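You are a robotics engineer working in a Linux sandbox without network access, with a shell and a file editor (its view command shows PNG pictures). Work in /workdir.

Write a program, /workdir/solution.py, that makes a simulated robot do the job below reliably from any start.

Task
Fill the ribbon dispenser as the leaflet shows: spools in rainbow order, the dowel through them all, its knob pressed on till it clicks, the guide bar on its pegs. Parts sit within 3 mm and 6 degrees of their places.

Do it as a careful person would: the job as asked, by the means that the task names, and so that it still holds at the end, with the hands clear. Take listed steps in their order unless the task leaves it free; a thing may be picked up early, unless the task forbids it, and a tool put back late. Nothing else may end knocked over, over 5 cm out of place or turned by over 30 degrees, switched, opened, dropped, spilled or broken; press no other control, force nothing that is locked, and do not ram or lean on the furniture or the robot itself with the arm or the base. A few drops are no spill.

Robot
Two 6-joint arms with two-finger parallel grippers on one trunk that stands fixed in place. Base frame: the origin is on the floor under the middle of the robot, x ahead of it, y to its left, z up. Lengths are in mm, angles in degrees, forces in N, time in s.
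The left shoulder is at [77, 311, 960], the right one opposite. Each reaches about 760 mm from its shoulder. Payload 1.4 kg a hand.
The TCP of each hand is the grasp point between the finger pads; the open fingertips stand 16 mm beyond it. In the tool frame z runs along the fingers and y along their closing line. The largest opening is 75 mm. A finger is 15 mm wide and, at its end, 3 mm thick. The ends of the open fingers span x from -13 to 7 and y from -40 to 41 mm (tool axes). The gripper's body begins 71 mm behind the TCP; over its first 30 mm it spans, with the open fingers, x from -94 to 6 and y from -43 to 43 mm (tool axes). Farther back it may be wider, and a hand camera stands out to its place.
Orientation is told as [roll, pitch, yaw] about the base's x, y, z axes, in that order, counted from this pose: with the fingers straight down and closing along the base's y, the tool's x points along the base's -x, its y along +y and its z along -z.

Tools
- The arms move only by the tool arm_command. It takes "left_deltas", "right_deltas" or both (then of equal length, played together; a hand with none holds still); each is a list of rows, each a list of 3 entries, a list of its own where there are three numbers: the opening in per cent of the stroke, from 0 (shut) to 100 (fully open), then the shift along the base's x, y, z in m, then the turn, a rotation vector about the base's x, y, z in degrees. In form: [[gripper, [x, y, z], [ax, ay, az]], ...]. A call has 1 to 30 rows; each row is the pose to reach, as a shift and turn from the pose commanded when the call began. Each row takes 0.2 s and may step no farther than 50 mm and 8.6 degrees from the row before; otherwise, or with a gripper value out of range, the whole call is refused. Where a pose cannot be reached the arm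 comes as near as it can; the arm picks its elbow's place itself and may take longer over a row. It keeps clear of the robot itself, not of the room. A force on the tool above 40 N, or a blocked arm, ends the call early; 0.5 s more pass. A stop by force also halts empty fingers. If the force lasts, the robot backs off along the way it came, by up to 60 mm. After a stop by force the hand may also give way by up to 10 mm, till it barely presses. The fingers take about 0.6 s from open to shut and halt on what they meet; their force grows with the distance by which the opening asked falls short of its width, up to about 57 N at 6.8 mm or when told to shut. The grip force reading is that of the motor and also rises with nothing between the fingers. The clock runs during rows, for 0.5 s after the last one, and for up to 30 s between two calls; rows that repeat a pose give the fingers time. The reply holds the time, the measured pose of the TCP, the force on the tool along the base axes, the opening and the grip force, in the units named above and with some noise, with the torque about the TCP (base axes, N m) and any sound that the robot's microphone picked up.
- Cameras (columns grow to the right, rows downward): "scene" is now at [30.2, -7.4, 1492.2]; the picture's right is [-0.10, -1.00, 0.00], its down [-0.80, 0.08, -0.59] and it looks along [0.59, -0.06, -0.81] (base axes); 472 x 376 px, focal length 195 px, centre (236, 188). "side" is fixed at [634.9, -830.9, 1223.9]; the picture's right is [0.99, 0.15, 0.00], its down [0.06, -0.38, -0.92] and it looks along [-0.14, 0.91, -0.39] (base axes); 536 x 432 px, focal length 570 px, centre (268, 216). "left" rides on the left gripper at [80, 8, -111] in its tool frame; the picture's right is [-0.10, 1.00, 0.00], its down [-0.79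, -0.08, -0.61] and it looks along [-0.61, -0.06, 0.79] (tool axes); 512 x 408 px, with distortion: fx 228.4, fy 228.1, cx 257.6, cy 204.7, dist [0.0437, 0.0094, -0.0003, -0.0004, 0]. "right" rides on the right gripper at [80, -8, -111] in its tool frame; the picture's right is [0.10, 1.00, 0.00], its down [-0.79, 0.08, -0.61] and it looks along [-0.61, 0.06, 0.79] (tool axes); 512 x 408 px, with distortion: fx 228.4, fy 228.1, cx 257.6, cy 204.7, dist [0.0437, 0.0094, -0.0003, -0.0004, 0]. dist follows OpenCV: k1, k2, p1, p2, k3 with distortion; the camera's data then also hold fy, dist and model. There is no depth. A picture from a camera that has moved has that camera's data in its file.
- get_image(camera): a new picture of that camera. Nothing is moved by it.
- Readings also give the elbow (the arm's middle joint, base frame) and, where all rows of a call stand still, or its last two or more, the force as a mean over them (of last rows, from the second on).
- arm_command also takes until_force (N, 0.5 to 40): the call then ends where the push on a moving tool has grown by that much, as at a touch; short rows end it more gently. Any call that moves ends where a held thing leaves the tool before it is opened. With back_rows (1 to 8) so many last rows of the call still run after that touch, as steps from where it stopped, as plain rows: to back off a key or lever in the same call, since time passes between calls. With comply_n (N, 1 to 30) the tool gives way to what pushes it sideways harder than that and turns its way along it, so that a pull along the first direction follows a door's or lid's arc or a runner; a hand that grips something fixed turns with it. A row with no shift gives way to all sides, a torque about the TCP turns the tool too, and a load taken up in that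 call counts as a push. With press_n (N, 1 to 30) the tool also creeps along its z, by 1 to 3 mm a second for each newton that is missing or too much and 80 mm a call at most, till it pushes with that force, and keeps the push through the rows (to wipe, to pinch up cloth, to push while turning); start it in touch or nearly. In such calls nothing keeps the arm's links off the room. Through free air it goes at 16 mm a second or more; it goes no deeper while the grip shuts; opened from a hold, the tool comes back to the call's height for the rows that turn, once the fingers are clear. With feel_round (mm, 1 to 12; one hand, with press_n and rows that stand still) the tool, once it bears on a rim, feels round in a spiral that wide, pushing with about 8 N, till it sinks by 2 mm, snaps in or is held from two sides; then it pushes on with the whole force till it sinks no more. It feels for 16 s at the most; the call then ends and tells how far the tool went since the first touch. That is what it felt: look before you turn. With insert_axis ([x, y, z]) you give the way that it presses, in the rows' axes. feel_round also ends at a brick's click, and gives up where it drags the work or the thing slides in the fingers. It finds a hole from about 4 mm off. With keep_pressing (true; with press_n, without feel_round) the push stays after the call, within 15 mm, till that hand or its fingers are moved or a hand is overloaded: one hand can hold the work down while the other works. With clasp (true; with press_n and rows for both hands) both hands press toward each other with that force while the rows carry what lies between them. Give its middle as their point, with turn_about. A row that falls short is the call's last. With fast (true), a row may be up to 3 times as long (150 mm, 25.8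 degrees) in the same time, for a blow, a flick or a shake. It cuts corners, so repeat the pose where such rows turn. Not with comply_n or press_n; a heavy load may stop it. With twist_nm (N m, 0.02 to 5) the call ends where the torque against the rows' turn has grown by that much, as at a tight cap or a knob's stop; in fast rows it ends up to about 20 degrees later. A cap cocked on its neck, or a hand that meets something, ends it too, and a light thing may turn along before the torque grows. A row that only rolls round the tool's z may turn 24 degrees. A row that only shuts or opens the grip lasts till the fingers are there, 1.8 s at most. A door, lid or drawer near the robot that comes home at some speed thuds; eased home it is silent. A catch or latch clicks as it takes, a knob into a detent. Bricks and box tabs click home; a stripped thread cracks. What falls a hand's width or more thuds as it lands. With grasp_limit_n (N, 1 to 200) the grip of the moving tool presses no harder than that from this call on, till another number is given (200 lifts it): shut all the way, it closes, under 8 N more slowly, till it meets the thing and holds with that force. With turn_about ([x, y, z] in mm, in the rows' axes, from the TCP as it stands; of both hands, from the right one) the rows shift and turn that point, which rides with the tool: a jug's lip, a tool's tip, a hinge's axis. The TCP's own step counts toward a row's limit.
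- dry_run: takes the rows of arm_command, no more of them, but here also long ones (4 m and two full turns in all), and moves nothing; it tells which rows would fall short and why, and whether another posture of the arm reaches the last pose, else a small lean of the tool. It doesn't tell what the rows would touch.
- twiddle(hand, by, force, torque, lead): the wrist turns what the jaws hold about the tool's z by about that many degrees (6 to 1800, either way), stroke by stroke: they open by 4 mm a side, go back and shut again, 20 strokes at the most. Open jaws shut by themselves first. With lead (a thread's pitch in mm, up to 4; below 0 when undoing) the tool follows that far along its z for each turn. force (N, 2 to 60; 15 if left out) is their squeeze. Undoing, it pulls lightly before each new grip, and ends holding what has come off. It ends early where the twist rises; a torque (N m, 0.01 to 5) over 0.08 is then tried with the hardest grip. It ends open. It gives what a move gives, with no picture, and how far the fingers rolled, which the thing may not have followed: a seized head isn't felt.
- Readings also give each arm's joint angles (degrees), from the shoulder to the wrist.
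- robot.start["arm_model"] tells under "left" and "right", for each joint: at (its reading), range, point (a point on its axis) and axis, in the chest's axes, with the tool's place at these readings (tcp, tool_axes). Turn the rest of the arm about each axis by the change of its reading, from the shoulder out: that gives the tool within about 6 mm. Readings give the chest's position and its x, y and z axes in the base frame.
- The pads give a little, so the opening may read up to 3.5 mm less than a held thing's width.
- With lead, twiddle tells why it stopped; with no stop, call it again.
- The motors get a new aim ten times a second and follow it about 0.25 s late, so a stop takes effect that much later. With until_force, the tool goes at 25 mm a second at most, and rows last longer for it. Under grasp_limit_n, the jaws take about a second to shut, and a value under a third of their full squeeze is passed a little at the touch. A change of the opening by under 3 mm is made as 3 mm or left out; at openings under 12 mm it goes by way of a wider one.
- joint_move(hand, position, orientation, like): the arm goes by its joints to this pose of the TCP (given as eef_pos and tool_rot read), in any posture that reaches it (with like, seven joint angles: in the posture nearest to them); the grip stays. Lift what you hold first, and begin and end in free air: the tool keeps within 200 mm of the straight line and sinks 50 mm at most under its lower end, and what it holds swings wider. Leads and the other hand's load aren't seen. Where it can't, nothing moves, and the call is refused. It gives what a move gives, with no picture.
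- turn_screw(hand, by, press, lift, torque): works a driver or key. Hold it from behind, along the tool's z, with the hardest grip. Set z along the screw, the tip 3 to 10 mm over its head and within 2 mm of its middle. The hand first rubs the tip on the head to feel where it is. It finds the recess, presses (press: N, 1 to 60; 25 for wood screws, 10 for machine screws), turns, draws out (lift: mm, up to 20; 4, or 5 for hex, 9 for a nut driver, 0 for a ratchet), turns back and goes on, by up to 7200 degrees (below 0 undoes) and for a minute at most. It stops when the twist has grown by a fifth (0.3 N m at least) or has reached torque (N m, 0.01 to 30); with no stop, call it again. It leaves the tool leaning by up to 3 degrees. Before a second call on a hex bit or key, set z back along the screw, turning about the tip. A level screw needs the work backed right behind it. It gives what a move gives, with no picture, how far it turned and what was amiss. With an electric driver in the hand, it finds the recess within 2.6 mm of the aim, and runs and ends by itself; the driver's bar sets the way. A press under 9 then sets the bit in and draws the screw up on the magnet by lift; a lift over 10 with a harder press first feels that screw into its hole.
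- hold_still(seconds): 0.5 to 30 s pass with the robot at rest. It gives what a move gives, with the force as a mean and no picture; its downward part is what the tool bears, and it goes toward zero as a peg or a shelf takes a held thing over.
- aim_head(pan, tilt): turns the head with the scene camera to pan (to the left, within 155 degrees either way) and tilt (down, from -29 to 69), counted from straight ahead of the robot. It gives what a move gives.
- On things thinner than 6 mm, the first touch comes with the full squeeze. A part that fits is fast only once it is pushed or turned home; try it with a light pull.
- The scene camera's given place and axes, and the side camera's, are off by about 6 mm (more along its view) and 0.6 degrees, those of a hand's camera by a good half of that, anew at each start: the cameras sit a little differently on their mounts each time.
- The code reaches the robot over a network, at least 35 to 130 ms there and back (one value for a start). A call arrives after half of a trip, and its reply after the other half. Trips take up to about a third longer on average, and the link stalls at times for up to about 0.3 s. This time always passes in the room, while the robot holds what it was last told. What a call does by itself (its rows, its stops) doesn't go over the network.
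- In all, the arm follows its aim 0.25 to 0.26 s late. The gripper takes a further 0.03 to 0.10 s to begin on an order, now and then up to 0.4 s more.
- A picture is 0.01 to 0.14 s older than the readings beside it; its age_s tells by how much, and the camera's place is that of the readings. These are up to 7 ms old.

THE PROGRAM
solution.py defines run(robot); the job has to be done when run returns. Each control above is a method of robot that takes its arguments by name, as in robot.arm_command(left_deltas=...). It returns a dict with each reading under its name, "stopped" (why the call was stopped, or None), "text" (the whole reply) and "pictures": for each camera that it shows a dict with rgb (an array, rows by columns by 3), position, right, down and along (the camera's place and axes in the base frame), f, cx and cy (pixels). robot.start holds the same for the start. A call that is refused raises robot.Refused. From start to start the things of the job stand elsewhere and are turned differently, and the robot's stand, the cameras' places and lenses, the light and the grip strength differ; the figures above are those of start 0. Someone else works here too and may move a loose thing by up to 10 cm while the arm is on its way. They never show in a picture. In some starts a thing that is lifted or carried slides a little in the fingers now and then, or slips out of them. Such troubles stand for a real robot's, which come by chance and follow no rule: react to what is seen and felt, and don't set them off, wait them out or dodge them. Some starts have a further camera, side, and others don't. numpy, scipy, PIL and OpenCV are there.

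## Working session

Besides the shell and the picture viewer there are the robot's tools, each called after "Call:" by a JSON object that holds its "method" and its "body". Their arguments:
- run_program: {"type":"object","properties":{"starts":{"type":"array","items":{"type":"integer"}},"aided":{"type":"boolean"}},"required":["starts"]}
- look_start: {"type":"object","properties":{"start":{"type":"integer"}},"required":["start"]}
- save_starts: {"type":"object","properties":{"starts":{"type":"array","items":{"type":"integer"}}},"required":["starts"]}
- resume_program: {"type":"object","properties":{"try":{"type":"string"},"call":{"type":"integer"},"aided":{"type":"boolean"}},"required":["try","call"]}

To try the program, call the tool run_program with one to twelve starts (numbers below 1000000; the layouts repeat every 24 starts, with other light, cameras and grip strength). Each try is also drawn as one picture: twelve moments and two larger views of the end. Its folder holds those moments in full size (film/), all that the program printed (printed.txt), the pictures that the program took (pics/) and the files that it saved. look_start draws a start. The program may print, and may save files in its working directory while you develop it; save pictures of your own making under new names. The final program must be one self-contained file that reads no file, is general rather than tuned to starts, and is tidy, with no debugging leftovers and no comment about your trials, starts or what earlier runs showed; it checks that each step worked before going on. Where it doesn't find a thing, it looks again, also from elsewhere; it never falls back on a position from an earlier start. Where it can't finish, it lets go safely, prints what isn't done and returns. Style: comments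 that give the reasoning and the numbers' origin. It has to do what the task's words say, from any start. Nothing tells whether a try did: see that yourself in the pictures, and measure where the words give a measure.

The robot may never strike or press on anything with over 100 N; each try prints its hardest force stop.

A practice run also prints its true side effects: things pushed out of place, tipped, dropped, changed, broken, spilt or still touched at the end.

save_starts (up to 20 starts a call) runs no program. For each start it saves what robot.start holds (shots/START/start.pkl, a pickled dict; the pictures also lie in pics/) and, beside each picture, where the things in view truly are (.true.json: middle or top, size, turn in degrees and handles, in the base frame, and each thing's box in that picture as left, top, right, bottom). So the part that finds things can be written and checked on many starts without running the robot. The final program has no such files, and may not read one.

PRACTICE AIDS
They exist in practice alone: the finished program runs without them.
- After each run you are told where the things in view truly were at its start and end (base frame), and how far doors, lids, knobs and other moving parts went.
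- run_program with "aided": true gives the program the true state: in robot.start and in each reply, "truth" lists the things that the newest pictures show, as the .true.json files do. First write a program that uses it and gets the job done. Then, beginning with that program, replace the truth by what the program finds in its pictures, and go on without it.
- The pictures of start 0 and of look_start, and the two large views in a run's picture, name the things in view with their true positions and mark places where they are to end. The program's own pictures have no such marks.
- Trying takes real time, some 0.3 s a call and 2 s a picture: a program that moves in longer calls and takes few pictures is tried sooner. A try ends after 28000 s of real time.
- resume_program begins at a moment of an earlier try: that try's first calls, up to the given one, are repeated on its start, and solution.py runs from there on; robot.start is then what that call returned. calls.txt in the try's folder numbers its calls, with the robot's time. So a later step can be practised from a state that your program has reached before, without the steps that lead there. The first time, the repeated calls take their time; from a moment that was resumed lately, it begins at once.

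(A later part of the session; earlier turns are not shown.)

```bash
cd /workdir; cat s/b_shapes.py | sed -n 1,175p; cat s/c_picture.py
```

```text
# --------------------------------------------------------------------------------------- shapes
# A paint is known by its chroma (see chroma()), which shade and highlights change little.

RAINBOW = ['red', 'orange', 'yellow', 'green', 'blue', 'purple']
PAINTS = {'table': (0.1, 0.03), 'white': (0.035, 0), 'hole': (0.04, 0), 'black': (0.04, 0), 'wood': (0.2, 0.025),
          'teak': (0.26, -0.03), 'beech': (0.185, 0.035), 'teal': (-0.23, 0.245), 'pink': (0.19, -0.275),
          'red': (0.38, -0.32), 'orange': (0.41, -0.1), 'yellow': (0.37, 0.175), 'green': (0.07, 0.38),
          'blue': (-0.28, -0.1), 'purple': (-0.08, -0.245)}
PAINT = {name: i for i, name in enumerate(PAINTS)}
CHROMA = np.array(list(PAINTS.values()))


class Solid:
    """A convex body: what lies behind some planes and, if it has a round, within a cylinder."""

    def __init__(self, paint, planes, corners, round_=None):
        self.paint, self.planes, self.round = PAINT[paint], planes, round_
        self.middle = corners.mean(0)
        self.size = norm(corners - self.middle).max()

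    def depth(self, eye, rays):
        """How far each ray goes before it enters; infinite where it misses."""
        slope = rays @ self.planes[:, :3].T
        at = -(self.planes[:, :3] @ eye + self.planes[:, 3]) / np.where(slope == 0, 1e-12, slope)
        enter, leave = np.where(slope < 0, at, -np.inf).max(1), np.where(slope >= 0, at, np.inf).min(1)
        if self.round:
            across, centre, radius = self.round
            start, way = (eye - centre) * across, rays * across
            square = (way ** 2).sum(1) + 1e-12
            nearest = -(way @ start) / square
            half = np.sqrt(np.maximum(nearest ** 2 - (start @ start - radius ** 2) / square, 0))
            enter, leave = np.maximum(enter, nearest - half), np.minimum(leave, nearest + half)
        return np.where((enter < leave) & (enter > 0), enter, np.inf)

    def distance(self, points):
        """Negative inside; beyond a corner it tells less than the true distance, which is the safe side."""
        distance = (points @ self.planes[:, :3].T + self.planes[:, 3]).max(-1)
        if self.round:
            across, centre, radius = self.round
            distance = np.maximum(distance, norm((points - centre) * across) - radius)
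        return distance


class Shape:
    """Solids, and points every 3 mm on the edges that a picture may show."""

    def __init__(self):
        self.solids = []
        self.edges = np.zeros((0, 4, 3))  # point, direction, the normals of the two faces
        self.spines = np.zeros((0, 7))  # point on a cylinder's axis, the axis, the radius
        self.corners = np.zeros((0, 3))

    def skin(self):
        """Points on the surface, one in each cube of 7 mm."""
        sides = [self.spines[:, :3] + self.spines[:, 6:] * np.cross(self.spines[:, 3:6], way) for way in (Y, -Y, Z, -Z)]
        points = np.vstack([self.edges[:, 0], *sides])
        points = points[self.distance(points) > -0.1]
        return points[np.unique(points // 7, axis=0, return_index=True)[1]]

    def hull(self, paint, corners):
        corners = np.array(corners, float)
        hull = ConvexHull(corners)
        self.solids.append(Solid(paint, np.unique(hull.equations.round(6), axis=0), corners))
        self.corners = np.vstack([self.corners, corners])
        for i, k in np.ndindex(hull.neighbors.shape):
            j = hull.neighbors[i, k]
            one, two = hull.equations[[i, j], :3]
            if i < j and one @ two < 0.99:
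                a, b = corners[np.delete(hull.simplices[i], k)]
                self.add_edges([(a + (b - a) * t, unit(b - a), one, two) for t in self.spaced(norm(b - a))])
        return self

    def box(self, paint, x, y, z):
        return self.hull(paint, list(itertools.product(x, y, z)))

    def cylinder(self, paint, radius, ends, centre=(0, 0, 0), axis=X):
        centre, across = np.array(centre, float), np.roll(axis, 1)
        outward = turns(axis, 360 * self.spaced(max(2 * np.pi * radius, 36)))[:, :3, :3] @ across
        low, high = sorted(ends)
        rims = np.vstack([centre + radius * outward + end * axis for end in (low, high)])
        planes = np.array([[*axis, -high - centre @ axis], [*-axis, low + centre @ axis]])
        self.solids.append(Solid(paint, planes, rims, (1 - axis, centre, radius)))
        self.corners = np.vstack([self.corners, rims[::2]])
        for end, face in ((low, -axis), (high, axis)):
            self.add_edges([(centre + radius * out + end * axis, np.cross(axis, out), out, face) for out in outward])
        if high - low > 3:
            spine = [[*centre + (low + (high - low) * t) * axis, *axis, radius] for t in self.spaced(high - low)]
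            self.spines = np.vstack([self.spines, spine])
        return self

    def trough(self, paint, half_length, inner, outer, middle, floor):
        """Two rails along x whose slopes run from the inner (y, z) up to the outer one."""
        for side in (-1, 1):
            profile = [inner, outer, (inner[0], floor), (outer[0], floor)]
            self.hull(paint, [(x, middle + side * y, z) for x in (-half_length, half_length) for y, z in profile])
        return self

    def add_edges(self, edges):
        self.edges = np.concatenate([self.edges, edges])

    @staticmethod
    def spaced(length):
        count = max(1, round(length / 3))
        return (np.arange(count) + 0.5) / count

    def outline(self, eye):
        """Points and directions on the edges that face an eye, and on the cylinders' silhouettes."""
        facing = (self.edges[:, 2:] * unit(eye - self.edges[:, :1])).sum(-1).max(1) > 0.03
        centre, axis, radius = np.split(self.spines, [3, 6], axis=1)
        sight = eye - centre
        sight -= axis * (sight * axis).sum(1, keepdims=True)
        cos = np.minimum(radius / (norm(sight)[:, None] + 1e-9), 1)
        near, aside = centre + radius * cos * unit(sight), radius * np.sqrt(1 - cos ** 2) * np.cross(axis, unit(sight))
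        return (np.vstack([self.edges[facing, 0], near + aside, near - aside]),
                np.vstack([self.edges[facing, 1], axis, axis]))

    def distance(self, points, within=40.0):
        """Each point's distance from the shape, or `within` where it is more than that."""
        result = np.zeros(points.shape[:-1]) + within
        low, high = self.corners.min(0), self.corners.max(0)
        near = (np.abs(points - (low + high) / 2) - (high - low) / 2).max(-1) < within
        if near.any():
            points = points[near]
            result[near] = np.min([result[near]] + [solid.distance(points) for solid in self.solids], 0)
        return result


def cast(eye, rays, scene):
    """The depth, paint and owner's name of what each ray meets; scene maps names to (shape, pose)."""
    depth = (TABLE_Z - eye[2]) / np.minimum(rays[:, 2], -1e-3)
    paint, owner = np.zeros(len(rays), int), np.full(len(rays), 'table', object)
    mean = unit(rays.mean(0))
    spread = angle(rays, mean).max()
    for name, (shape, T) in scene.items():
        start, ways = apply(inv(T), eye), rays @ T[:3, :3]
        for solid in shape.solids:
            sight = solid.middle - start
            far = norm(sight)
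            if far > solid.size and angle(sight, mean @ T[:3, :3]) > spread + np.degrees(np.arcsin(solid.size / far)):
                continue
            near = np.flatnonzero(far ** 2 - (ways @ sight) ** 2 < solid.size ** 2)
            reached = solid.depth(start, ways[near])
            first = reached < depth[near]
            depth[near[first]], paint[near[first]], owner[near[first]] = reached[first], solid.paint, name
    return depth, paint, owner


# The kit's sizes were measured in close pictures from many sides. The cradle's frame lies on the
# table under its middle; x runs along the dowel to the viewer's right, y away from the pegs.
# Spools, dowel and knob have their axes along x; the dowel's origin is the middle of its head.
BORE = np.array([0, 11, 37.2])  # the line through the holes of the cradle's two end plates
PLATE = (82, 92)  # inner and outer face of an end plate
DOWEL_TIP = -206.0


def cradle_shape():
    shape = Shape().box('white', (-92, 92), (-45, 45), (0, 8)).trough('wood', 82, (9.9, 9.8), (22.8, 20), 11, 8)
    for side in (-1, 1):
        faces = side * np.array(PLATE)
        shape.box('white', faces, (-19, 41), (8, BORE[2])).cylinder('white', 30, faces, BORE)
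        shape.cylinder('hole', 5.5, faces + side * np.array([-0.05, 0.05]), BORE)
        shape.cylinder('wood', 3, (8, 17.7), (70 * side, -35, 0), Z)
    for x in range(-56, 57, 28):
        ridge = [(-2, 8), (2, 8), (2, 26.2), (0, 28.6), (-2, 26.2)]
        shape.hull('wood', [(x + dx, y, z) for y in (-9, 31) for dx, z in ridge])
    return shape


def spool_shape(colour):
    shape = Shape().cylinder(colour, 26, (-9.55, 9.55))
    for side in (-1, 1):
        shape.cylinder('white', 27, (side * 9.55, side * 11.1))
        for layer, (paint, radius) in enumerate([(colour, 20.65), ('white', 12.1), (colour, 7.1)], 1):
            shape.cylinder(paint, radius, (side * 11.1, side * (11.1 + 0.02 * layer)))
# ------------------------------------------------------------------------------------- pictures

GRIPPER_TINT = np.array([1.06, 1, 0.935])  # the colours are balanced so that the gripper's black has this tint


def chroma(rgb):
    total = rgb.sum(-1) + 12
    red, green, blue = np.moveaxis(rgb, -1, 0)
    return np.stack([(red - blue) / total, (2 * green - red - blue) / total], -1)


def unlike(seen, expected, room=0):
    """Below 1 where a chroma may be the expected one. Shade and gloss pale a colour, but hardly turn its hue."""
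    colour, off = expected - CHROMA[PAINT['black']], seen - expected
    paler = (off * unit(colour)).sum(-1) ** 2
    hue = (off ** 2).sum(-1) - paler
    return paler / (0.042 + 0.33 * norm(colour) + room) ** 2 + hue / (0.042 + 0.09 * norm(colour) + room) ** 2


def sample(image, uv):
    """The image between its pixels. The points are folded into rows, as remap takes no long ones."""
    flat = np.asarray(uv, np.float32).reshape(-1, 2)
    rows = np.vstack([flat, np.zeros((256 - len(flat) % 256, 2), np.float32)]).reshape(-1, 256, 2)
    values = cv2.remap(image, rows, None, cv2.INTER_LINEAR, borderMode=cv2.BORDER_REPLICATE)
    return values.reshape(-1, *image.shape[2:])[:len(flat)].reshape(*uv.shape[:-1], *image.shape[2:])


def steepest(profiles):
    """Where in each row of colours, sampled every half pixel, the change is, counted from its middle."""
    way = unit(profiles[:, -3:].mean(1) - profiles[:, :3].mean(1))
    weight = np.maximum((np.diff(profiles, axis=1) * way[:, None]).sum(-1), 0) ** 2 * [0.3, 0.7, 1, 1, 1, 1, 0.7, 0.3]
    return (weight * (np.arange(8) - 3.5) / 2).sum(1) / (weight.sum(1) + 1e-9)


class Picture:
    """A hand camera's picture. Points and rays are in the camera's frame."""

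    def __init__(self, hand, data):
        self.hand, self.rgb = hand, data['rgb'].astype(np.float32)
        self.size = np.array(self.rgb.shape[1::-1])
        # The given centre counts from the first pixel's corner, OpenCV from its middle.
        self.matrix = np.array([[data['f'], 0, data['cx'] - 0.5], [0, data.get('fy', data['f']), data['cy'] - 0.5], [0, 0, 1]])
        self.dist = np.array(data.get('dist', np.zeros(5)), float)
        self.chroma = self.light = self.blind = None

    def project(self, points):
        x, y = np.moveaxis(np.clip(points[..., :2] / np.maximum(points[..., 2:], 1), -3, 3), -1, 0)
        k1, k2, p1, p2, k3 = self.dist
        r2 = x * x + y * y
        grow = 1 + r2 * (k1 + r2 * (k2 + r2 * k3))
        bent = np.stack([x * grow + 2 * p1 * x * y + p2 * (r2 + 2 * x * x), y * grow + p1 * (r2 + 2 * y * y) + 2 * p2 * x * y], -1)
        return bent * np.diag(self.matrix)[:2] + self.matrix[:2, 2]

    def rays(self, uv):
        xy = cv2.undistortPoints(np.array(uv, float).reshape(-1, 1, 2), self.matrix, self.dist).reshape(-1, 2)
        return unit(np.c_[xy, np.ones(len(xy))])

    def grid(self, pitch, low=(0, 0), high=(np.inf, np.inf)):
        spans = [np.arange(a, b, pitch) for a, b in zip(np.maximum(low, 0), np.minimum(high, self.size))]
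        return np.stack(np.meshgrid(*spans), -1)

    def balance(self, gains, black, inner, outer):
        """Sets the colours, and the brightness in units of the gripper's. Blind are the picture's frame, the
        gripper's model (inner), and whatever is black near it (outer), each with its blurred edge."""
        self.rgb *= gains
        soft = cv2.GaussianBlur(self.rgb, (0, 0), 0.7)
        self.chroma, self.light = chroma(soft), soft.mean(-1) / np.float32(black)
        black = outer & (self.light < 1.6) & (norm(self.chroma - CHROMA[PAINT['black']]) < 0.05)
        blind = inner | cv2.morphologyEx(black.astype(np.uint8), cv2.MORPH_OPEN, np.ones((5, 5)))
        blind[:2] = blind[-2:] = blind[:, :2] = blind[:, -2:] = 1
        self.blind = cv2.dilate(blind, np.ones((5, 5))).astype(np.float32)

    def sees(self, points):
        return (sample(self.blind, self.project(points)) == 0) & (points[..., 2] > 40)

    def across(self, points, directions):
        """The pixels of edge points, and the unit vectors across the edges there."""
        uv = self.project(points)
        along = unit(self.project(points + 0.1 * directions) - uv)
        return uv, np.c_[along[:, 1], -along[:, 0]]

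    def profiles(self, uv, normal, reach):
        steps = np.arange(-reach - 2, reach + 2.01, 0.5)
        line, along = uv[:, None] + steps[:, None] * normal[:, None], normal[:, None, ::-1] * [1, -1]
        return steps[4:-4], np.mean([sample(self.rgb, line + aside * along) for aside in (-0.8, 0, 0.8)], 0)

    def best_edges(self, offsets, profiles, score, reach):
        """The best score in each row, with a liking for the near ones; and whether it is an edge at all."""
        best = (np.minimum(score, 1 + 0.1 * score) * np.exp(-0.5 * (offsets / (reach + 0.5)) ** 2)).argmax(1)
        rows = np.arange(len(best))
        found = (score[rows, best] > 0.25) & (best > 0) & (best < len(offsets) - 1)
        return offsets[best] + steepest(profiles[rows[:, None], best[:, None] + np.arange(9)]), found

    def paint_edges(self, uv, normal, before, after, reach):
        """How far along each normal the one paint gives way to the other.

        The search goes by chroma, so that shadows' edges don't count; only holes are told by darkness."""
        offsets, rgb = self.profiles(uv, normal, reach)
        seen = np.concatenate([chroma(rgb), 0.12 * np.log(rgb.mean(-1, keepdims=True) + 10)], -1)
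        change = np.c_[CHROMA[after] - CHROMA[before], 0.07 * (1.0 * (before == PAINT['hole']) - (after == PAINT['hole']))]
        size = norm(change)[:, None]
        score = ((seen[:, 6:-2] - seen[:, 2:-6]) * change[:, None]).sum(-1) / size ** 2
        for paint, near, far in ((before, seen[:, 1:-7], seen[:, :-8]), (after, seen[:, 7:-1], seen[:, 8:])):
            score *= np.exp(-0.35 * unlike((near + far)[..., :2] / 2, CHROMA[paint, None], 0.15 * size))
        return self.best_edges(offsets, rgb, score, reach)

    def finger_edges(self, uv, normal, reach):
        """How far along each normal the black of a finger ends."""
        offsets, rgb = self.profiles(uv, normal, reach)
        light = np.log(rgb.mean(-1) + 8)
        even = np.abs(light[:, 1:-7] - light[:, :1]) < 0.3
        return self.best_edges(offsets, rgb, 1.5 * (light[:, 6:-2] - light[:, 2:-6]) * even, reach)

    def misfit(self, uv, expected, room):
        """0 where a pixel has the expected chroma, up to 1 where it has not, and a half where it can't tell."""
        seen, hidden = np.split(sample(np.dstack([self.chroma, self.blind]), uv), [2], -1)
        return np.where(hidden[..., 0] > 0, 0.5, np.minimum(unlike(seen, expected, room), 1))

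    def blobs(self, paint):
        """The middle pixel and the area of each patch of a paint."""
        mask = (unlike(self.chroma, CHROMA[PAINT[paint]]) < (0.7 if paint == 'white' else 1.2)) & (self.blind == 0)
        mask &= self.light > (1.7 if paint == 'white' else 0.5)
        mask = cv2.morphologyEx(mask.astype(np.uint8), cv2.MORPH_OPEN, np.ones((2, 2)))
        mask = cv2.morphologyEx(mask, cv2.MORPH_CLOSE, np.ones((7, 7)))
        _, _, stats, middles = cv2.connectedComponentsWithStats(mask)
        return middles[1:], stats[1:, cv2.CC_STAT_AREA]
```

```bash
cd /workdir; sed -n 176,243p s/b_shapes.py; cat s/g_grasps.py
```

```text
    return shape


def head_shape():
    """The knob and the dowel's head: 22 across, 20 long, with broken edges."""
    return Shape().cylinder('teal', 11, (-9, 9)).cylinder('teal', 10, (-9.9, 9.9))


def bar_shape():
    shape = Shape().box('pink', (-92, 92), (-8, 8), (-10, 10))
    for x in range(-70, 71, 28):
        shape.box('white', (x - 9.1, x + 9.1), (-5.1, 5.1), (9.98, 10.05))
    return shape


def rest_shape():
    """The dowel's rest, in the frame of the dowel that lies on it."""
    shape = Shape().box('teak', (-166, -36), (-16, 16), (-19, -14))
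    for x, side in itertools.product((-161, -41), (-1, 1)):
        profile = [(0, -14), (16, -14), (16, 2.6), (8, 2.6), (0, -5.4)]
        shape.hull('teak', [(x + dx, side * y, z) for dx in (-5, 5) for y, z in profile])
    return shape


SHAPES = {'cradle': cradle_shape(), **{colour: spool_shape(colour) for colour in RAINBOW}, 'bar': bar_shape(),
          'dowel': head_shape().cylinder('beech', 5, (-194, -9.9)).cylinder('beech', 4, (DOWEL_TIP, -194)),
          'knob': head_shape().cylinder('hole', 4, (9.9, 9.95))}
# What a part first lies in, in that part's frame: a spool's share of its holder, the dowel's rest.
HOLDER = Shape().box('wood', (-26, 26), (-26, 26), (-34, -31)).trough('wood', 26, (6.8, -31), (22.4, -16), 0, -32)
BEDS = {**{colour: HOLDER for colour in RAINBOW}, 'dowel': rest_shape()}
PLATFORM = Shape().box('black', (-90, 162), (-440, 440), (797, 860))  # the slab that carries the arms

# Where the leaflet puts each part, in the cradle's frame. A spool lies 0.8 mm below the plates' holes.
HOMES = {**{colour: shift(BORE + [28 * i - 70, 0, -0.8]) for i, colour in enumerate(RAINBOW)},
         'dowel': shift(BORE + 102 * X), 'knob': shift(BORE - 102 * X), 'bar': shift([0, -35, 18])}

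# A finger is a wedge. At each z of the tool: its back edge, its front edge (x) and its thickness.
FINGER = np.array([[16, -7, 2, 2.0], [9, -13, 6.5, 3], [0, -19.5, 6.5, 4.5], [-20, -32, 6.5, 9], [-46, -52, 6.5, 21],
                   [-68, -92, 6.5, 21]])
# Its outline as the hand's own camera sees it: x, y beyond the inner face, z.
FINGER_OUTLINE = np.array([[-44.2, 0, -40], [-31.6, 0, -20], [-19.3, 0, 0], [-10.3, 0, 10], [-7, 0.3, 15.6], [2, 1.2, 18.3],
                           [6.5, 1.7, 10], [6.5, 3.2, 0], [6.5, 7.7, -20], [6.5, 19.7, -46]])
STROKE = 75.0


@functools.lru_cache(maxsize=100)
def gripper_shape(opening):
    shape = Shape().box('black', (-94, 8), (-45, 45), (-101, -68)).cylinder('black', 32, (-200, -101), (-44, 0, 0), Z)
    for side, levels in itertools.product((-1, 1), zip(FINGER, FINGER[1:])):
        shape.hull('black', [(x, side * (opening / 2 + y), z) for z, back, front, thick in levels
                             for x in (back, front) for y in (0, thick)])
    return shape.box('black', (-20, 98), (-22, 22), (-150, -112))


@functools.lru_cache(maxsize=100)
def gripper_balls(opening):
    """Points with radii (the fourth column) that cover the gripper, closest at the fingertips."""
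    balls = []
    for z in (16, 12, 8, 3, -3, -10, -20, -32, -46, -66):
        back, front, thick = (np.interp(-z, -FINGER[:, 0], FINGER[:, i]) for i in (1, 2, 3))
        for x in np.linspace(back, front, 3 if z > 5 else 4):
            balls += [(x, side * (opening / 2 + y), z, 0) for side in (-1, 1) for y in (0, thick)]
    balls += [(x, y, -80, 16) for x in (-80, -56, -32, -8) for y in (-30, 0, 30)]
    balls += itertools.product((-93, 5), (-42, 42), (-72, -100), [5])  # the body's corners, with room for a degree or two
    balls += [(-44, 0, z, 40) for z in (-115, -166)] + [(x, 0, -135, 10) for x in (10, 35, 60)]
    return np.array(balls + [(86, 0, -122, 28)])


# --------------------------------------------------------------------------------------- grasps

def product(*stacks):
    """All products of one pose from each stack."""
    return functools.reduce(lambda a, b: (a[:, None] @ b).reshape(-1, 4, 4), (np.reshape(stack, (-1, 4, 4)) for stack in stacks))


class Grasps:
    """Ways to hold a part that is so wide between the pads: tool poses in its frame, each with a cost."""

    def __init__(self, width, poses, costs):
        self.width, self.poses, self.costs = width, poses, costs


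def pinches(width, places, leans, pads, cost=0.0):
    """Closing along y on these places, leaning toward x, with these spots (x, z) of the pads.
    A grip near the fingertips costs, as it leaves less room for a slip."""
    poses = product(shift(places), turns(Y, leans), FLIPS, FINGERS_DOWN, shift([(-x, 0, -z) for x, z in pads]))
    return Grasps(width, poses, cost + np.resize([0.06 * max(z - 7, 0) for _, z in pads], len(poses)))


PRESS = 20.0  # N; the knob clicks at 15 to 17
FLIPS, SPINS = turns(Z, [0, 180]), turns(X, np.arange(0, 360, 7.5))
# The turns that leave a part's look and fit unchanged, in its own frame.
SYMMETRY = {'spool': product(SPINS, FLIPS), 'dowel': SPINS, 'knob': SPINS, 'bar': FLIPS}
# A spool is taken across its diameter and near the fingertips, where they are narrower than it is.
# The dowel is taken by its head or its shaft. The knob is best taken from behind; the first of its
# grasps are those that the table leaves room for while it stands upright.
GRASPS = {'spool': [pinches(54, [(0, 0, 0)], range(0, 61, 10), [(-2, 7), (-5, 7), (-2, 10), (-5, 10)])],
          'dowel': [pinches(22, [(2, 0, 0), (5, 0, 0)], range(-60, 61, 10), [(-3, 7), (-3, 10)]),
                    pinches(10, [(x, 0, 0) for x in (-62, -85, -110)], range(-45, 46, 15), [(-3, 8), (-3, 11)], 0.2)],
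          'knob': [pinches(22, [(-3, 0, 0)], [-90, -80, -70, -60, -52.5, -50, -47.5, -45], [(-3, 8)]),
                   pinches(22, [(-3, 0, 0)], [-42.5, -40, -35, -30], [(-3, 8)], 0.05),
                   pinches(22, [(0, 0, 0)], range(-15, 76, 15), [(-3, 8)], 0.5)],
          'bar': [pinches(16, [(x, 0, 3) for x in (0, 20, 40)], range(-50, 51, 5), [(-3, 9)])]}
LIFT = [(shift(12 * Z), [])]  # out of its bed
DETOUR = 3.0  # the cost of a grasp after which the part has to be put down and taken anew
BERTH = Shape().box('white', (-150, 150), (-55, 55), (0, 70))  # the cradle with fingers at both ends of the dowel


class Planner:
    """Rates ways to take and to set down a part. A rating of 1 is at ease, and 0 only just possible."""

    def __init__(self, room):
        self.room, self.world = room, room.world

    def rate(self, hand, T, stages, ignore, ease=0, push=0 * Z):
        """T holds the candidates. A stage is a motion in the base frame, a way back along the fingers,
        the opening, and what may be touched. At T the hand may have to push with some force."""
        shape, T = T.shape[:-2], T.reshape(-1, 4, 4)
        q = joints_at(hand, T)
        effort = torques(hand, links(hand, q), T[:, :3, 3], push) / STIFFNESS
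        left = np.flatnonzero((T[:, 2, 2] < 0.3) & (leeway(q) > -8))
        rating = np.zeros(len(T))
        if len(left):
            rating[left] = np.minimum(1, (leeway(self.world.readings_for(hand, T[left]) + effort[left]) - 2 + ease) / 10)
            left = left[rating[left] > 0]
        for motion, back, opening, touched in stages:
            if not len(left):
                break
            poses = motion @ T[left] @ shift(-back * Z)
            rating[left] = np.minimum(rating[left], (leeway(self.world.readings_for(hand, poses)) - 2 + ease) / 10)
            poses, left = poses[rating[left] > 0], left[rating[left] > 0]
            if len(left):
                gap = self.room.clearance(hand, poses, min(opening, STROKE), None, (*touched, *ignore), 6.0)
                rating[left] = np.minimum(rating[left], (gap - 0.8 + ease) / 5)
                left = left[rating[left] > 0]
        # Of about equally easy poses, the one nearest to upright is best, or the one that a push bends least.
        cost = 0.03 * norm(effort) if push.any() else 0.3 * (1 + T[:, 2, 2])
        return np.where(rating > 0, np.sqrt(np.abs(rating)) - cost, -np.inf).reshape(shape)

    def takings(self, hand, name, grasps, ignore, then=LIFT, push=0 * Z, ease=0):
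        """For each grasp its best rating, and the tool's pose in the part's frame for that.
        `then` holds the motions that follow, each with what else may be touched."""
        turned, width = SYMMETRY[kind(name)] @ grasps.poses[:, None], grasps.width
        stages = [(np.eye(4), back, width + 6, []) for back in (0, 20, 50)]
        stages += [(motion, 0, width, [name, *touched]) for motion, touched in [(np.eye(4), []), *then]]
        ratings = self.rate(hand, self.world.pose(name) @ turned, stages, ignore, ease, push)
        return ratings.max(1), turned[np.arange(len(turned)), ratings.argmax(1)]

    @staticmethod
    def leaving(name, width, coming):
        """The stages of bringing a part by way of some offsets, and of letting it go."""
        return ([(np.eye(4), back, width + 5, [name]) for back in (0, 20, 45)] +
                [(shift(by), 0, width, [name]) for by in (0 * Z, *coming)])

    def settings(self, hand, name, grasps, ignore, ease=0, turning=0):
        """For each grasp its best rating, and for that the part's pose in the cradle's frame when it is let go.
        `turning` is the cost of each degree by which the hand would have to turn."""
        cradle, seats, costs = self.world.pose('cradle'), HOMES[name] @ SYMMETRY[kind(name)], 0
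        if name in RAINBOW:  # where the lower finger would meet the cradle, a spool may be let go a little early
            seats, costs = product(shift(np.outer([1, 5, 9], Z)), seats), np.repeat([0, 0.15, 0.3], len(seats))
        T = cradle @ seats @ grasps.poses[:, None]
        coming = [(-40, 0, 25), (-26, 0, 0)] if name == 'knob' else [(0, 0, 20), (0, 0, 60)]
        if name == 'dowel':
            short = self.shortfall(grasps)
            T, costs = moved(T, (short[:, None] * cradle[:3, 0])[:, None]), 0.5 * (short > 0)[:, None]
            coming = [(225 - short.min(), 0, up) for up in (40, 0)]
        stages = self.leaving(name, grasps.width, coming @ cradle[:3, :3].T)
        ratings = self.rate(hand, T, stages, ignore, ease, PRESS * cradle[:3, 0] * (name == 'knob')) - costs
        if turning:
            ratings -= turning * norm(turn_of(inv(self.world.tool(hand)) @ T))
        return ratings.max(1), seats[ratings.argmax(1)]

    @staticmethod
    def shortfall(grasps):
        """How far from home the dowel is when the fingers that hold it come within 4 mm of the end plate."""
        balls = gripper_balls(grasps.width)
        points = apply(grasps.poses, balls[:, :3])
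        ahead = np.where(norm(points[..., 1:]) - balls[:, 3] < 34, balls[:, 3] - points[..., 0], -np.inf)
        return np.maximum(0, ahead.max(1) - 10 + 4)

    def present_grasp(self, hand):
        """The pads give, so the opening reads 1.2 mm less than the width of what they hold."""
        return Grasps(round(self.world.opening[hand] + 1.2), self.world.between(self.world.load(hand), hand)[None], 0)

    def best_grasp(self, name, putters, ease=0):
        """The rating, hand, width and tool pose for taking a part that one of the putters is to put in."""
        options = []
        for hand, grasps in itertools.product(SIDE, GRASPS[kind(name)]):
            takings, poses = self.takings(hand, name, grasps, [OTHER[hand]], ease=ease)
            ratings = takings - DETOUR
            if hand in putters and takings.max() > -np.inf:
                ratings = np.maximum(ratings, np.minimum(takings, self.settings(hand, name, grasps, [OTHER[hand]])[0]))
            ratings = ratings - grasps.costs
            options.append((ratings.max(), hand, grasps.width, poses[ratings.argmax()]))
        return max(options, key=lambda option: option[0])

    def spots(self, name, berths):
        """Places where a part can lie for a while, with their costs: the empty beds, and the table between
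        the parts. They keep off the cradle, also at the poses `berths` that it is going to take."""
        room, random, corners = self.room, self.world.random, SHAPES[name].corners
        beds = np.reshape([T for bed, T in self.world.beds.items() if kind(bed) == kind(name)], (-1, 4, 4))
        places = [beds[room.spacing(name, beds, [bed + ' bed' for bed in BEDS]) > 8]]
        costs = [np.zeros(len(places[0]))]
        for lie, (rotation, *_) in list(enumerate(LIES[kind(name)]))[name in BEDS:]:
            rest = turn(rotation, (TABLE_Z - apply(turn(rotation), corners)[:, 2].min()) * Z)
            where = np.c_[random.uniform(room.ground.min(0), room.ground.max(0), (4000, 2)), np.zeros(4000)]
            T = turn(random.uniform(0, 360, (4000, 1)) * Z, where) @ rest
            T = T[room.inland(apply(T, corners)).min(1) > -15][:900 if name in ('bar', 'dowel') else 300]
            gap = np.min([room.spacing(name, T), *(8 + BERTH.distance(apply(inv(berth) @ T, SHAPES[name].skin[::4])).min(1) for berth in berths)], 0)
            places.append(T[gap > 8])
            costs.append(0.1 + 0.2 * lie + np.maximum(30 - gap[gap > 8], 0) ** 2 / 900)
        return np.vstack(places), np.concatenate(costs)

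    def resting_place(self, hand, putters, berths):
        """Where a hand can put its load down so that it can best be taken again."""
        name, grasp = self.world.load(hand), self.present_grasp(hand)
        places, costs = self.spots(name, [self.world.pose('cradle'), *berths])
        places = places[:, None] @ SYMMETRY[kind(name)]
        ratings = self.rate(hand, places @ grasp.poses[0], self.leaving(name, grasp.width, [40 * Z]), [OTHER[hand]], 1)
        places, ratings = places[np.arange(len(places)), ratings.argmax(1)], np.minimum(ratings.max(1), 0.8)
        best, value, order = None, -np.inf, np.argsort(costs - ratings + self.world.random.uniform(0, 0.15, len(costs)))
        for i in [*order[:6], *self.world.random.permutation(order[ratings[order] > -np.inf])[:14]]:
            if ratings[i] - costs[i] > value + 0.5:
                again = Planner(self.room.supposing(name, places[i])).best_grasp(name, putters)[0]
                best, value = max((best, value), (places[i], min(ratings[i], max(again, -2 * DETOUR)) - costs[i]), key=lambda pair: pair[1])
        if best is None:
            raise Failed(f'no place to put the {name} down')
        return best

    def pressing(self):
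        """The hand that is to press the knob on, and the cradle's pose at which the other can hold against it.

        Where an arm can't reach, or would bend too far, the cradle is swung about a point on the dowel's line.
        That pulls the dowel's head only sideways, so the dowel stays in."""
        cradle = self.world.pose('cradle')
        swings = [(0, cradle)]
        for pivot, degrees in itertools.product((-400, -200, -100, 0, 200, 400), range(-55, 56, 10)):
            T = cradle @ turn(degrees * Z, [pivot, BORE[1], 0]) @ shift([-pivot, -BORE[1], 0])
            way = arc(cradle, T, 8)
            if self.room.inland(T[:3, 3]) > 5 and self.room.spacing('cradle', way, ['bar']).min() > 10:
                swings.append((0.06 + 0.0006 * (norm((T - cradle)[:3, 3]) + abs(degrees)) + 0.08 * self.bar_in_way(way), T))
        best = -np.inf, None, None
        for cost, T in sorted(swings, key=lambda swing: swing[0]):
            if best[0] >= 0.23 - cost:  # a rating of 0.23 is ample: the joints then give by 130 mm at most
                break
            planner, ignore = Planner(self.room.supposing('cradle', T)), ['bar'] if cost else []
            for hand in SIDE:
                rating = planner.takings(OTHER[hand], 'dowel', GRASPS['dowel'][0], [hand, *ignore], [], -PRESS * T[:3, 0])[0].max()
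                if rating - cost > best[0]:
                    rating = min(rating, 0.23, planner.settings(hand, 'knob', GRASPS['knob'][0], [OTHER[hand], *ignore])[0].max())
                    best = max(best, (rating - cost, hand, T), key=lambda option: option[0])
        if not best[1]:
            raise Failed('the hands can not reach both ends of the dowel')
        return best[1:]

    def bar_in_way(self, way):
        """Whether the cradle would come within 12 mm of the loose bar on a way."""
        world = self.world
        return world.knows('bar') and SHAPES['cradle'].distance(apply(inv(way) @ world.pose('bar'), SHAPES['bar'].skin)).min() < 12
```

```bash
cd /workdir; cat s/e_rig.py s/f_room.py
```

```text
# ------------------------------------------------------------------------------------------ rig

# Each kind of part's weight (N), from how far it pulls the arm down, and its centre of mass.
WEIGHTS = {'spool': (0.25, (0, 0, 0)), 'dowel': (0.15, (-60, 0, 0)), 'knob': (0.07, (0, 0, 0)), 'bar': (0.3, (0, 0, 0))}


class Rig:
    """The robot's calls. Paths are given as joint readings; every reply goes into the world."""

    def __init__(self, robot):
        self.robot, self.reply = robot, robot.start
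        self.aim = {hand: self.reading(hand) for hand in SIDE}  # the commanded pose, which no reply tells
        self.adrift = dict.fromkeys(SIDE, 0)  # after a stop the aim is a guess, till so many free moves have told it
        self.grip = {hand: STROKE for hand in SIDE}
        self.heard = ''
        self.world = World(self.aim)
        self.pictures = {hand: Picture(hand, robot.start['pictures'][hand]) for hand in SIDE}

    def reading(self, hand):
        rotation = Rotation.from_euler('xyz', self.reply[hand + '_tool_rot'], degrees=True).as_matrix()
        return pose(rotation, self.reply[hand + '_eef_pos']) @ FINGERS_DOWN

    def force(self, hand):
        return np.array(self.reply.get(hand + '_mean force', self.reply[hand + '_wrist_force']))

    def effort(self, hand, q, point, force):
        """How far the joints' commands have to lie beyond q for a force at a point of the tool's frame."""
        true = q + self.world.joint_errors(hand, q, 0, self.world.x)
        return torques(hand, links(hand, true), apply(tool_at(hand, true), point), force[..., None, :]) / STIFFNESS

    def bearing(self, hand, q):
        """The commands that hold the joints at q against the weight of the load."""
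        name = self.world.load(hand)
        if not name:
            return q
        weight, centre = WEIGHTS[kind(name)]
        return q + self.effort(hand, q, apply(self.world.between(hand, name), centre), weight * Z)

    def ways(self, hand, path):
        """Which way each joint goes at each row; a turn back by less than a quarter degree counts in part."""
        steps = np.diff(path, axis=0, prepend=[self.world.q[hand]]) / 0.12
        return np.array(list(itertools.accumulate(steps, lambda way, step: np.clip(way + step, -1, 1), initial=self.world.way[hand]))[1:])

    def send(self, aims, ways):
        """One call. For each hand that takes part: a stack of poses, and the way its joints go last."""
        count, rows = max(map(len, aims.values())), {}
        for hand, poses in aims.items():
            poses = poses[np.minimum(np.arange(count), len(poses) - 1)]
            shifts, spins = (poses - self.aim[hand])[:, :3, 3] / 1000, turn_of(poses @ inv(self.aim[hand]))
            rows[hand + '_deltas'] = [[100 * self.grip[hand] / STROKE, a.tolist(), b.tolist()] for a, b in zip(shifts, spins)]
        try:
            self.reply = self.robot.arm_command(**rows)
        except self.robot.Refused as refusal:
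            raise Failed(f'a move was refused: {refusal}') from None
        for hand in SIDE:
            self.world.arm_moved(hand, joints_at(hand, self.reading(hand)), ways.get(hand, self.world.way[hand]))
            self.world.opening[hand] = self.reply[hand + '_opening']
        self.heard += self.reply.get('heard', '')
        self.aim.update({hand: poses[-1] for hand, poses in aims.items()})
        # A row that falls short ends the call like a stop, but is told under a key of its own.
        return self.reply['stopped'] or next((why for key, why in self.reply.items() if 'out of reach' in key), None)

    def command(self, aims, ways):
        """Returns why the call was stopped, if it was. The arms then get a second to come to rest."""
        stopped = self.send(aims, ways)
        if stopped:
            self.send({hand: self.aim[hand][None].repeat(5, 0) for hand in aims}, {})
            for hand in aims:
                self.guess_aim(hand)
                self.adrift[hand] = 3
        return stopped

    def guess_aim(self, hand):
        """Right to a millimetre after a move through free air, and to some ten after a stop."""
        self.aim[hand] = tool_at(hand, self.bearing(hand, self.world.q[hand]) + LAG * self.world.way[hand])

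    def follow(self, hand, path):
        """Leads a hand along a path. Returns why it was stopped, if it was."""
        while len(path):
            # A call has 30 rows at most, and beyond a quarter turn their rotation vectors spread apart.
            within = np.cumprod(norm(turn_of(inv(self.aim[hand]) @ tool_at(hand, path[:29]))) < 90).sum()
            part, path = np.split(path, [max(within, 1)])
            ways = self.ways(hand, part)
            commands = tool_at(hand, self.bearing(hand, part) + LAG * ways)
            before = self.world.q[hand]
            stopped = self.command({hand: commands[[*range(len(part)), -1]]}, {hand: ways[-1]})
            if stopped:
                return stopped
            if self.adrift[hand] and norm(self.world.q[hand] - before) > 5:
                self.guess_aim(hand)
                self.adrift[hand] -= 1
        return None

    def shake(self, hand, q):
        """A shiver that dies away leaves each joint in the middle of its friction's dead band."""
        swings = np.outer([1, -0.9, 0.8, -0.7, 0.6, -0.5, 0.45, -0.4, 0.35, -0.3, 0.2, -0.1, 0, 0], [0.6, 0.8, -1.2, 1, 0.8, 0.8])
        return self.command({hand: tool_at(hand, self.bearing(hand, q) + swings[2:])}, {hand: np.zeros(6)})

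    def press(self, pushes):
        """For each hand: a short path, a point of the tool's frame, and the force that it is to push with at each
        row. The soft joints need the command some 5 mm further on for each newton, and turned by a degree."""
        aims, ways = {}, {}
        for hand, (path, point, forces) in pushes.items():
            way = self.ways(hand, path)
            aims[hand], ways[hand] = tool_at(hand, self.bearing(hand, path) + LAG * way + self.effort(hand, path, point, forces)), way[-1]
        self.command(aims, ways)

    def relax(self, hand):
        """Takes the command back to where the arm is, so that it presses no more."""
        start = joints_at(hand, self.aim[hand])
        path = paced(hand, np.linspace(start, self.bearing(hand, self.world.q[hand]), 20), 25, 4)
        self.command({hand: tool_at(hand, path)}, {hand: np.zeros(6)})
        self.adrift[hand] = 3

    def set_grip(self, hand, opening):
        self.grip[hand] = min(opening, STROKE)
        self.command({hand: self.aim[hand][None]}, {})
        return self.world.opening[hand]

    def picture(self, hand):
        self.pictures[hand] = Picture(hand, self.robot.get_image(camera=hand)['pictures'][hand])
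        return self.pictures[hand]


# ----------------------------------------------------------------------------------------- room

ARM_RADIUS = 45.0
# The robot keeps clear of itself by a coarser model. It refuses rows that bring the grippers within 20 mm,
# the arms' middle lines within 130, or such a line within 55 of a finger and within 111 of a camera.
ARM_BERTH = 65.0
MARGINS = {'platform': 5, 'left': 22, 'right': 22}
# An idle hand waits in front of its own shoulder, well above the table.
PARKED = {hand: joints_at(hand, moved(FINGERS_DOWN, [230, 335 * side, 1020])) for hand, side in SIDE.items()}


def arm_balls(hand, q):
    """Balls along the upper arm and the forearm."""
    places = joint_places(hand, links(hand, q))
    centres = [places[..., i, :] + t * (places[..., i + 1, :] - places[..., i, :])
               for i, steps in ((1, (0.3, 0.55, 0.8)), (2, (0, 0.25, 0.5, 0.75)), (3, (0, 1))) for t in steps]
    return np.stack(centres, -2)


def paced(hand, path, mm=38.0, degrees=7.0):
    """Rows along a finely sampled path, evenly fast but for a soft start and end. Near the stretch the shoulder and
    elbow turn far for a short way, and from 4 degrees a row they set the arm swinging by a centimetre and more."""
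    poses = tool_at(hand, path)
    steps = np.max([norm(np.diff(poses[:, :3, 3], axis=0)) / mm, norm(turn_of(inv(poses[:-1]) @ poses[1:])) / degrees,
                    np.abs(np.diff(path[:, 1:3], axis=0)).max(1) / max(mm / 6, 2.4)], 0)
    along = np.r_[0, np.cumsum(steps + 1e-9)]
    count = int(np.ceil(along[-1] + 2)) if along[-1] > 1 else 1
    pace = np.minimum(np.minimum(np.arange(count) + 1, count - np.arange(count)), 3)
    return np.transpose([np.interp(along[-1] * np.cumsum(pace) / pace.sum(), along, joint) for joint in path.T])


class Room:
    """What the hands may not touch, and ways around it."""

    def __init__(self, world):
        self.world = world
        # The room's walls, the leaflet and other people's things have no model. The arms keep to the convex
        # space around what is surely free: where the hands began, the robot's platform, the space in front
        # of it well above the table, and the space around the parts.
        began = [apply(world.tool(hand), gripper_balls(STROKE)[:, :3]) for hand in SIDE]
        front = [(x, y, z) for x, z in ((-90, TABLE_Z), (480, TABLE_Z + 190)) for y in (-380, 380)]
        self.free, self.walls, self.admitted = np.vstack([*began, front]), None, {}
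        self.ground = np.zeros((0, 2))  # where parts have stood; the table between them is known to be there
        self.widen(PLATFORM.corners, 0, 0)

    def widen(self, points, low=50, high=80):
        """The space widens upward, as the leaflet leans back; but a wall may stand 90 mm from a part."""
        ring = turns(Z, range(0, 360, 45))[:, :3, 0]
        more = [(points[:, None] + low * ring - 20 * Z).reshape(-1, 3), (points[:, None] + high * ring + 70 * Z).reshape(-1, 3)]
        corners = np.vstack([self.free, *more])
        hull = ConvexHull(np.vstack([corners, corners * [1, 1, 0] + 2000 * Z]))
        self.free, self.walls = hull.points[hull.vertices], np.unique(hull.equations.round(4), axis=0)

    def supposing(self, name, state):
        """This room with an arm at other readings, or with a part at another pose on the table."""
        room = copy.copy(self)
        room.world, room.admitted = self.world.fork(), dict(self.admitted)
        if name in SIDE:
            room.world.q[name] = state
        else:
            room.world.put(name, 'table', state, spread(1, 1))
            room.admit(name)
        return room

    def admit(self, name):
        """There is room around a part, and for the dowel and the knob to come at the cradle's ends."""
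        T, corners = self.world.pose(name), SHAPES[name].corners
        if norm(T[:3, 3] - self.admitted.get(name, 0)) > 15:
            self.admitted[name] = T[:3, 3]
            box = list(itertools.product(*zip(corners.min(0), corners.max(0))))
            self.widen(apply(T, box + [(340, 11, 37), (200, 50, 37), (-230, 50, 37)] * (name == 'cradle')))
            self.ground = np.vstack([self.ground, apply(T, box)[:, :2]])

    def inland(self, points):
        """How far points lie within the known part of the table."""
        borders = ConvexHull(self.ground).equations
        return -(points[..., :2] @ borders[:, :2].T + borders[:, 2]).max(-1)

    def spacing(self, name, T, ignore=()):
        """How far a part would be from the other things on the table, at each of a stack of poses."""
        points, own = apply(T, SHAPES[name].skin[::2]), (name, *SIDE, *ignore)
        return np.min([shape.distance(apply(inv(place), points), 80).min(-1) for key, (shape, place) in self.world.scene().items()
                       if key not in own and self.world.carrier(key) not in own], 0)

    def balls(self, hand, T, opening, load):
        """Centres and radii that cover a gripper and its load, given as (name, pose in the tool's frame)."""
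        balls = gripper_balls(opening)
        if load:
            corners = apply(load[1], SHAPES[load[0]].skin)
            balls = np.vstack([balls, np.c_[corners, np.zeros(len(corners))]])
        return apply(T, balls[:, :3]), balls[:, 3]

    def held(self, hand):
        name = self.world.load(hand)
        return name and (name, self.world.between(hand, name))

    def clearance(self, hand, T, opening, load=None, ignore=(), enough=30.0):
        """The least distance from anything, for each of a stack of tool poses; told up to `enough`."""
        world, other = self.world, OTHER[hand]
        centres, radii = self.balls(hand, T, opening, load)
        outer = np.flatnonzero(radii + (np.arange(len(radii)) % 11 == 0))  # the big balls and a sample of the points
        arm = arm_balls(hand, joints_at(hand, T))
        gaps = [centres[..., 2] - radii - TABLE_Z]
        for middles, radius in ((centres[:, outer], radii[outer]), (arm[:, 3::2], ARM_RADIUS)):
            gaps.append(20 - radius - (middles @ self.walls[:, :3].T + self.walls[:, 3]).max(-1))
        low, high = (centres - radii[:, None]).min(1) - enough, (centres + radii[:, None]).max(1) + enough
        for name, (shape, place) in world.scene().items():
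            corners = apply(place, shape.corners)
            margin = MARGINS.get(name, 0)
            near = ((low < corners.max(0) + margin) & (high > corners.min(0) - margin)).all(1)
            if near.any() and name not in (hand, *ignore) and world.carrier(name) not in (hand, *ignore):
                gaps.append(np.full((len(T), 1), enough))
                gap = shape.distance(apply(inv(place), centres[near]), enough + radii + margin) - radii
                gaps[-1][near, 0] = gap.min(1) - margin
        # Where an arm reaches across, its elbow comes down to the edge of the platform.
        gaps.append(PLATFORM.distance(arm, enough + ARM_BERTH) - ARM_BERTH)
        if other not in ignore:
            theirs, sizes = self.balls(other, world.tool(other), world.opening[other], None)
            gaps += [norm(arm - centre) - 2 * size - 55 for i, (centre, size) in enumerate(zip(theirs, sizes)) if size or i % 11 == 0]
            for centre in arm_balls(other, world.q[other]):
                gaps += [norm(centres[:, outer] - centre) - 2 * radii[outer] - 55, norm(arm - centre) - 2 * ARM_BERTH]
        return np.minimum(np.min([gap.min(-1) for gap in gaps], 0), enough)

    def clearance_at(self, hand, q, ignore=()):
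        return self.clearance(hand, self.world.tool(hand, q=q), self.world.opening[hand], self.held(hand), ignore)

    def route(self, hand, goal):
        """A path to the readings `goal`: straight in the joints, or by way of higher places, or of such that
        a random search finds."""
        world, start = self.world, self.world.q[hand]
        ends = self.clearance_at(hand, np.array([start, goal]))

        def raised(q, by):
            T = world.tool(hand, q=q)
            return np.clip(world.readings_for(hand, moved(T, by * Z + unit(FOOT[hand] - T[:3, 3]) * [by / 3, by / 3, 0])), LOW, HIGH)

        def rated(first, last, via=None):
            stops = np.array([start, first, (first + last) / 2 if via is None else via, last, goal])
            path = np.vstack([np.linspace(a, b, int(np.abs(b - a).max() / 2) + 2) for a, b in zip(stops, stops[1:])])
            # A path needs 20 mm of room, but near its ends no more than they have.
            places = tool_at(hand, path)[:, :3, 3]
            need = np.minimum(20, np.min([ends[i] - 2 + 0.3 * norm(places - places[i]) for i in (0, -1)], 0))
            lack = np.maximum(need - self.clearance_at(hand, path), 0)
            return lack.max() + 0.05 * lack.sum(), lack.max(), stops, path

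        best = rated(start, goal)
        lifts = [(30, 30), (70, 0), (0, 70), (70, 70), (140, 140), (30, 30), (100, 100)]
        for i in range(150):
            if best[1] <= i / 25:
                break
            if i < len(lifts):
                trial = rated(raised(start, lifts[i][0]), raised(goal, lifts[i][1]), PARKED[hand] if i > 4 else None)
            else:
                change = world.random.normal(0, world.random.choice([4, 10, 25]), (3, 6)) * (world.random.random((3, 1)) < 0.6)
                trial = rated(*np.clip(best[2][[1, 3, 2]] + change, LOW, HIGH))
            best = min(best, trial, key=lambda rating: rating[0])
        if best[1] > 12:
            raise Failed(f'the {hand} hand has no free way')
        return paced(hand, best[3])

    def views(self, hand, target, near, far):
        """Postures in which the target stands in the part of the picture that the fingers leave clear."""
        world, count = self.world, 12000
        aside = world.random.uniform([-0.5, -0.35, 1], [-0.1, 0.35, 1], (count, 3))
        sight = LENS[hand][:3, 3] + unit(aside) * world.random.uniform(near, far, (count, 1))
        T = pose(Rotation.random(count, world.random).as_matrix(), target) @ shift(-sight)
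        T = T[(T[:, 2, 2] < 0.1) & (leeway(joints_at(hand, T)) > 3)]
        q = world.readings_for(hand, T)
        return q[leeway(q) > 3][:500]
```

```bash
cd /workdir; grep -a -n "PRINT" runs/019_start47/log.txt | cut -c1-200; grep -a -n "fetch bar" runs/019_start47/log.txt; tail -3 runs/019_start47/log.txt | cut -c1-200
```

```text
214:164   403s PRINT dowel: the dowel lies otherwise than planned
280:208   514s PRINT dowel [1.1 0. ] at 514s
382:285   689s PRINT knob [0. 0.] at 689s
451:338   836s PRINT bar: the bar did not find its pegs
457:339   841s PRINT bar: the left hand has no free way
518:385   986s PRINT bar: the bar did not find its pegs
545:406  1038s PRINT bar [0.4 0.6] at 1038s
550:410  1060s PRINT The dispenser is filled.
284:208   514s fetch bar
385:285   689s fetch bar
410  1060s park right
410  1060s PRINT The dispenser is filled.
410  1060s CHECKPOINT end
```

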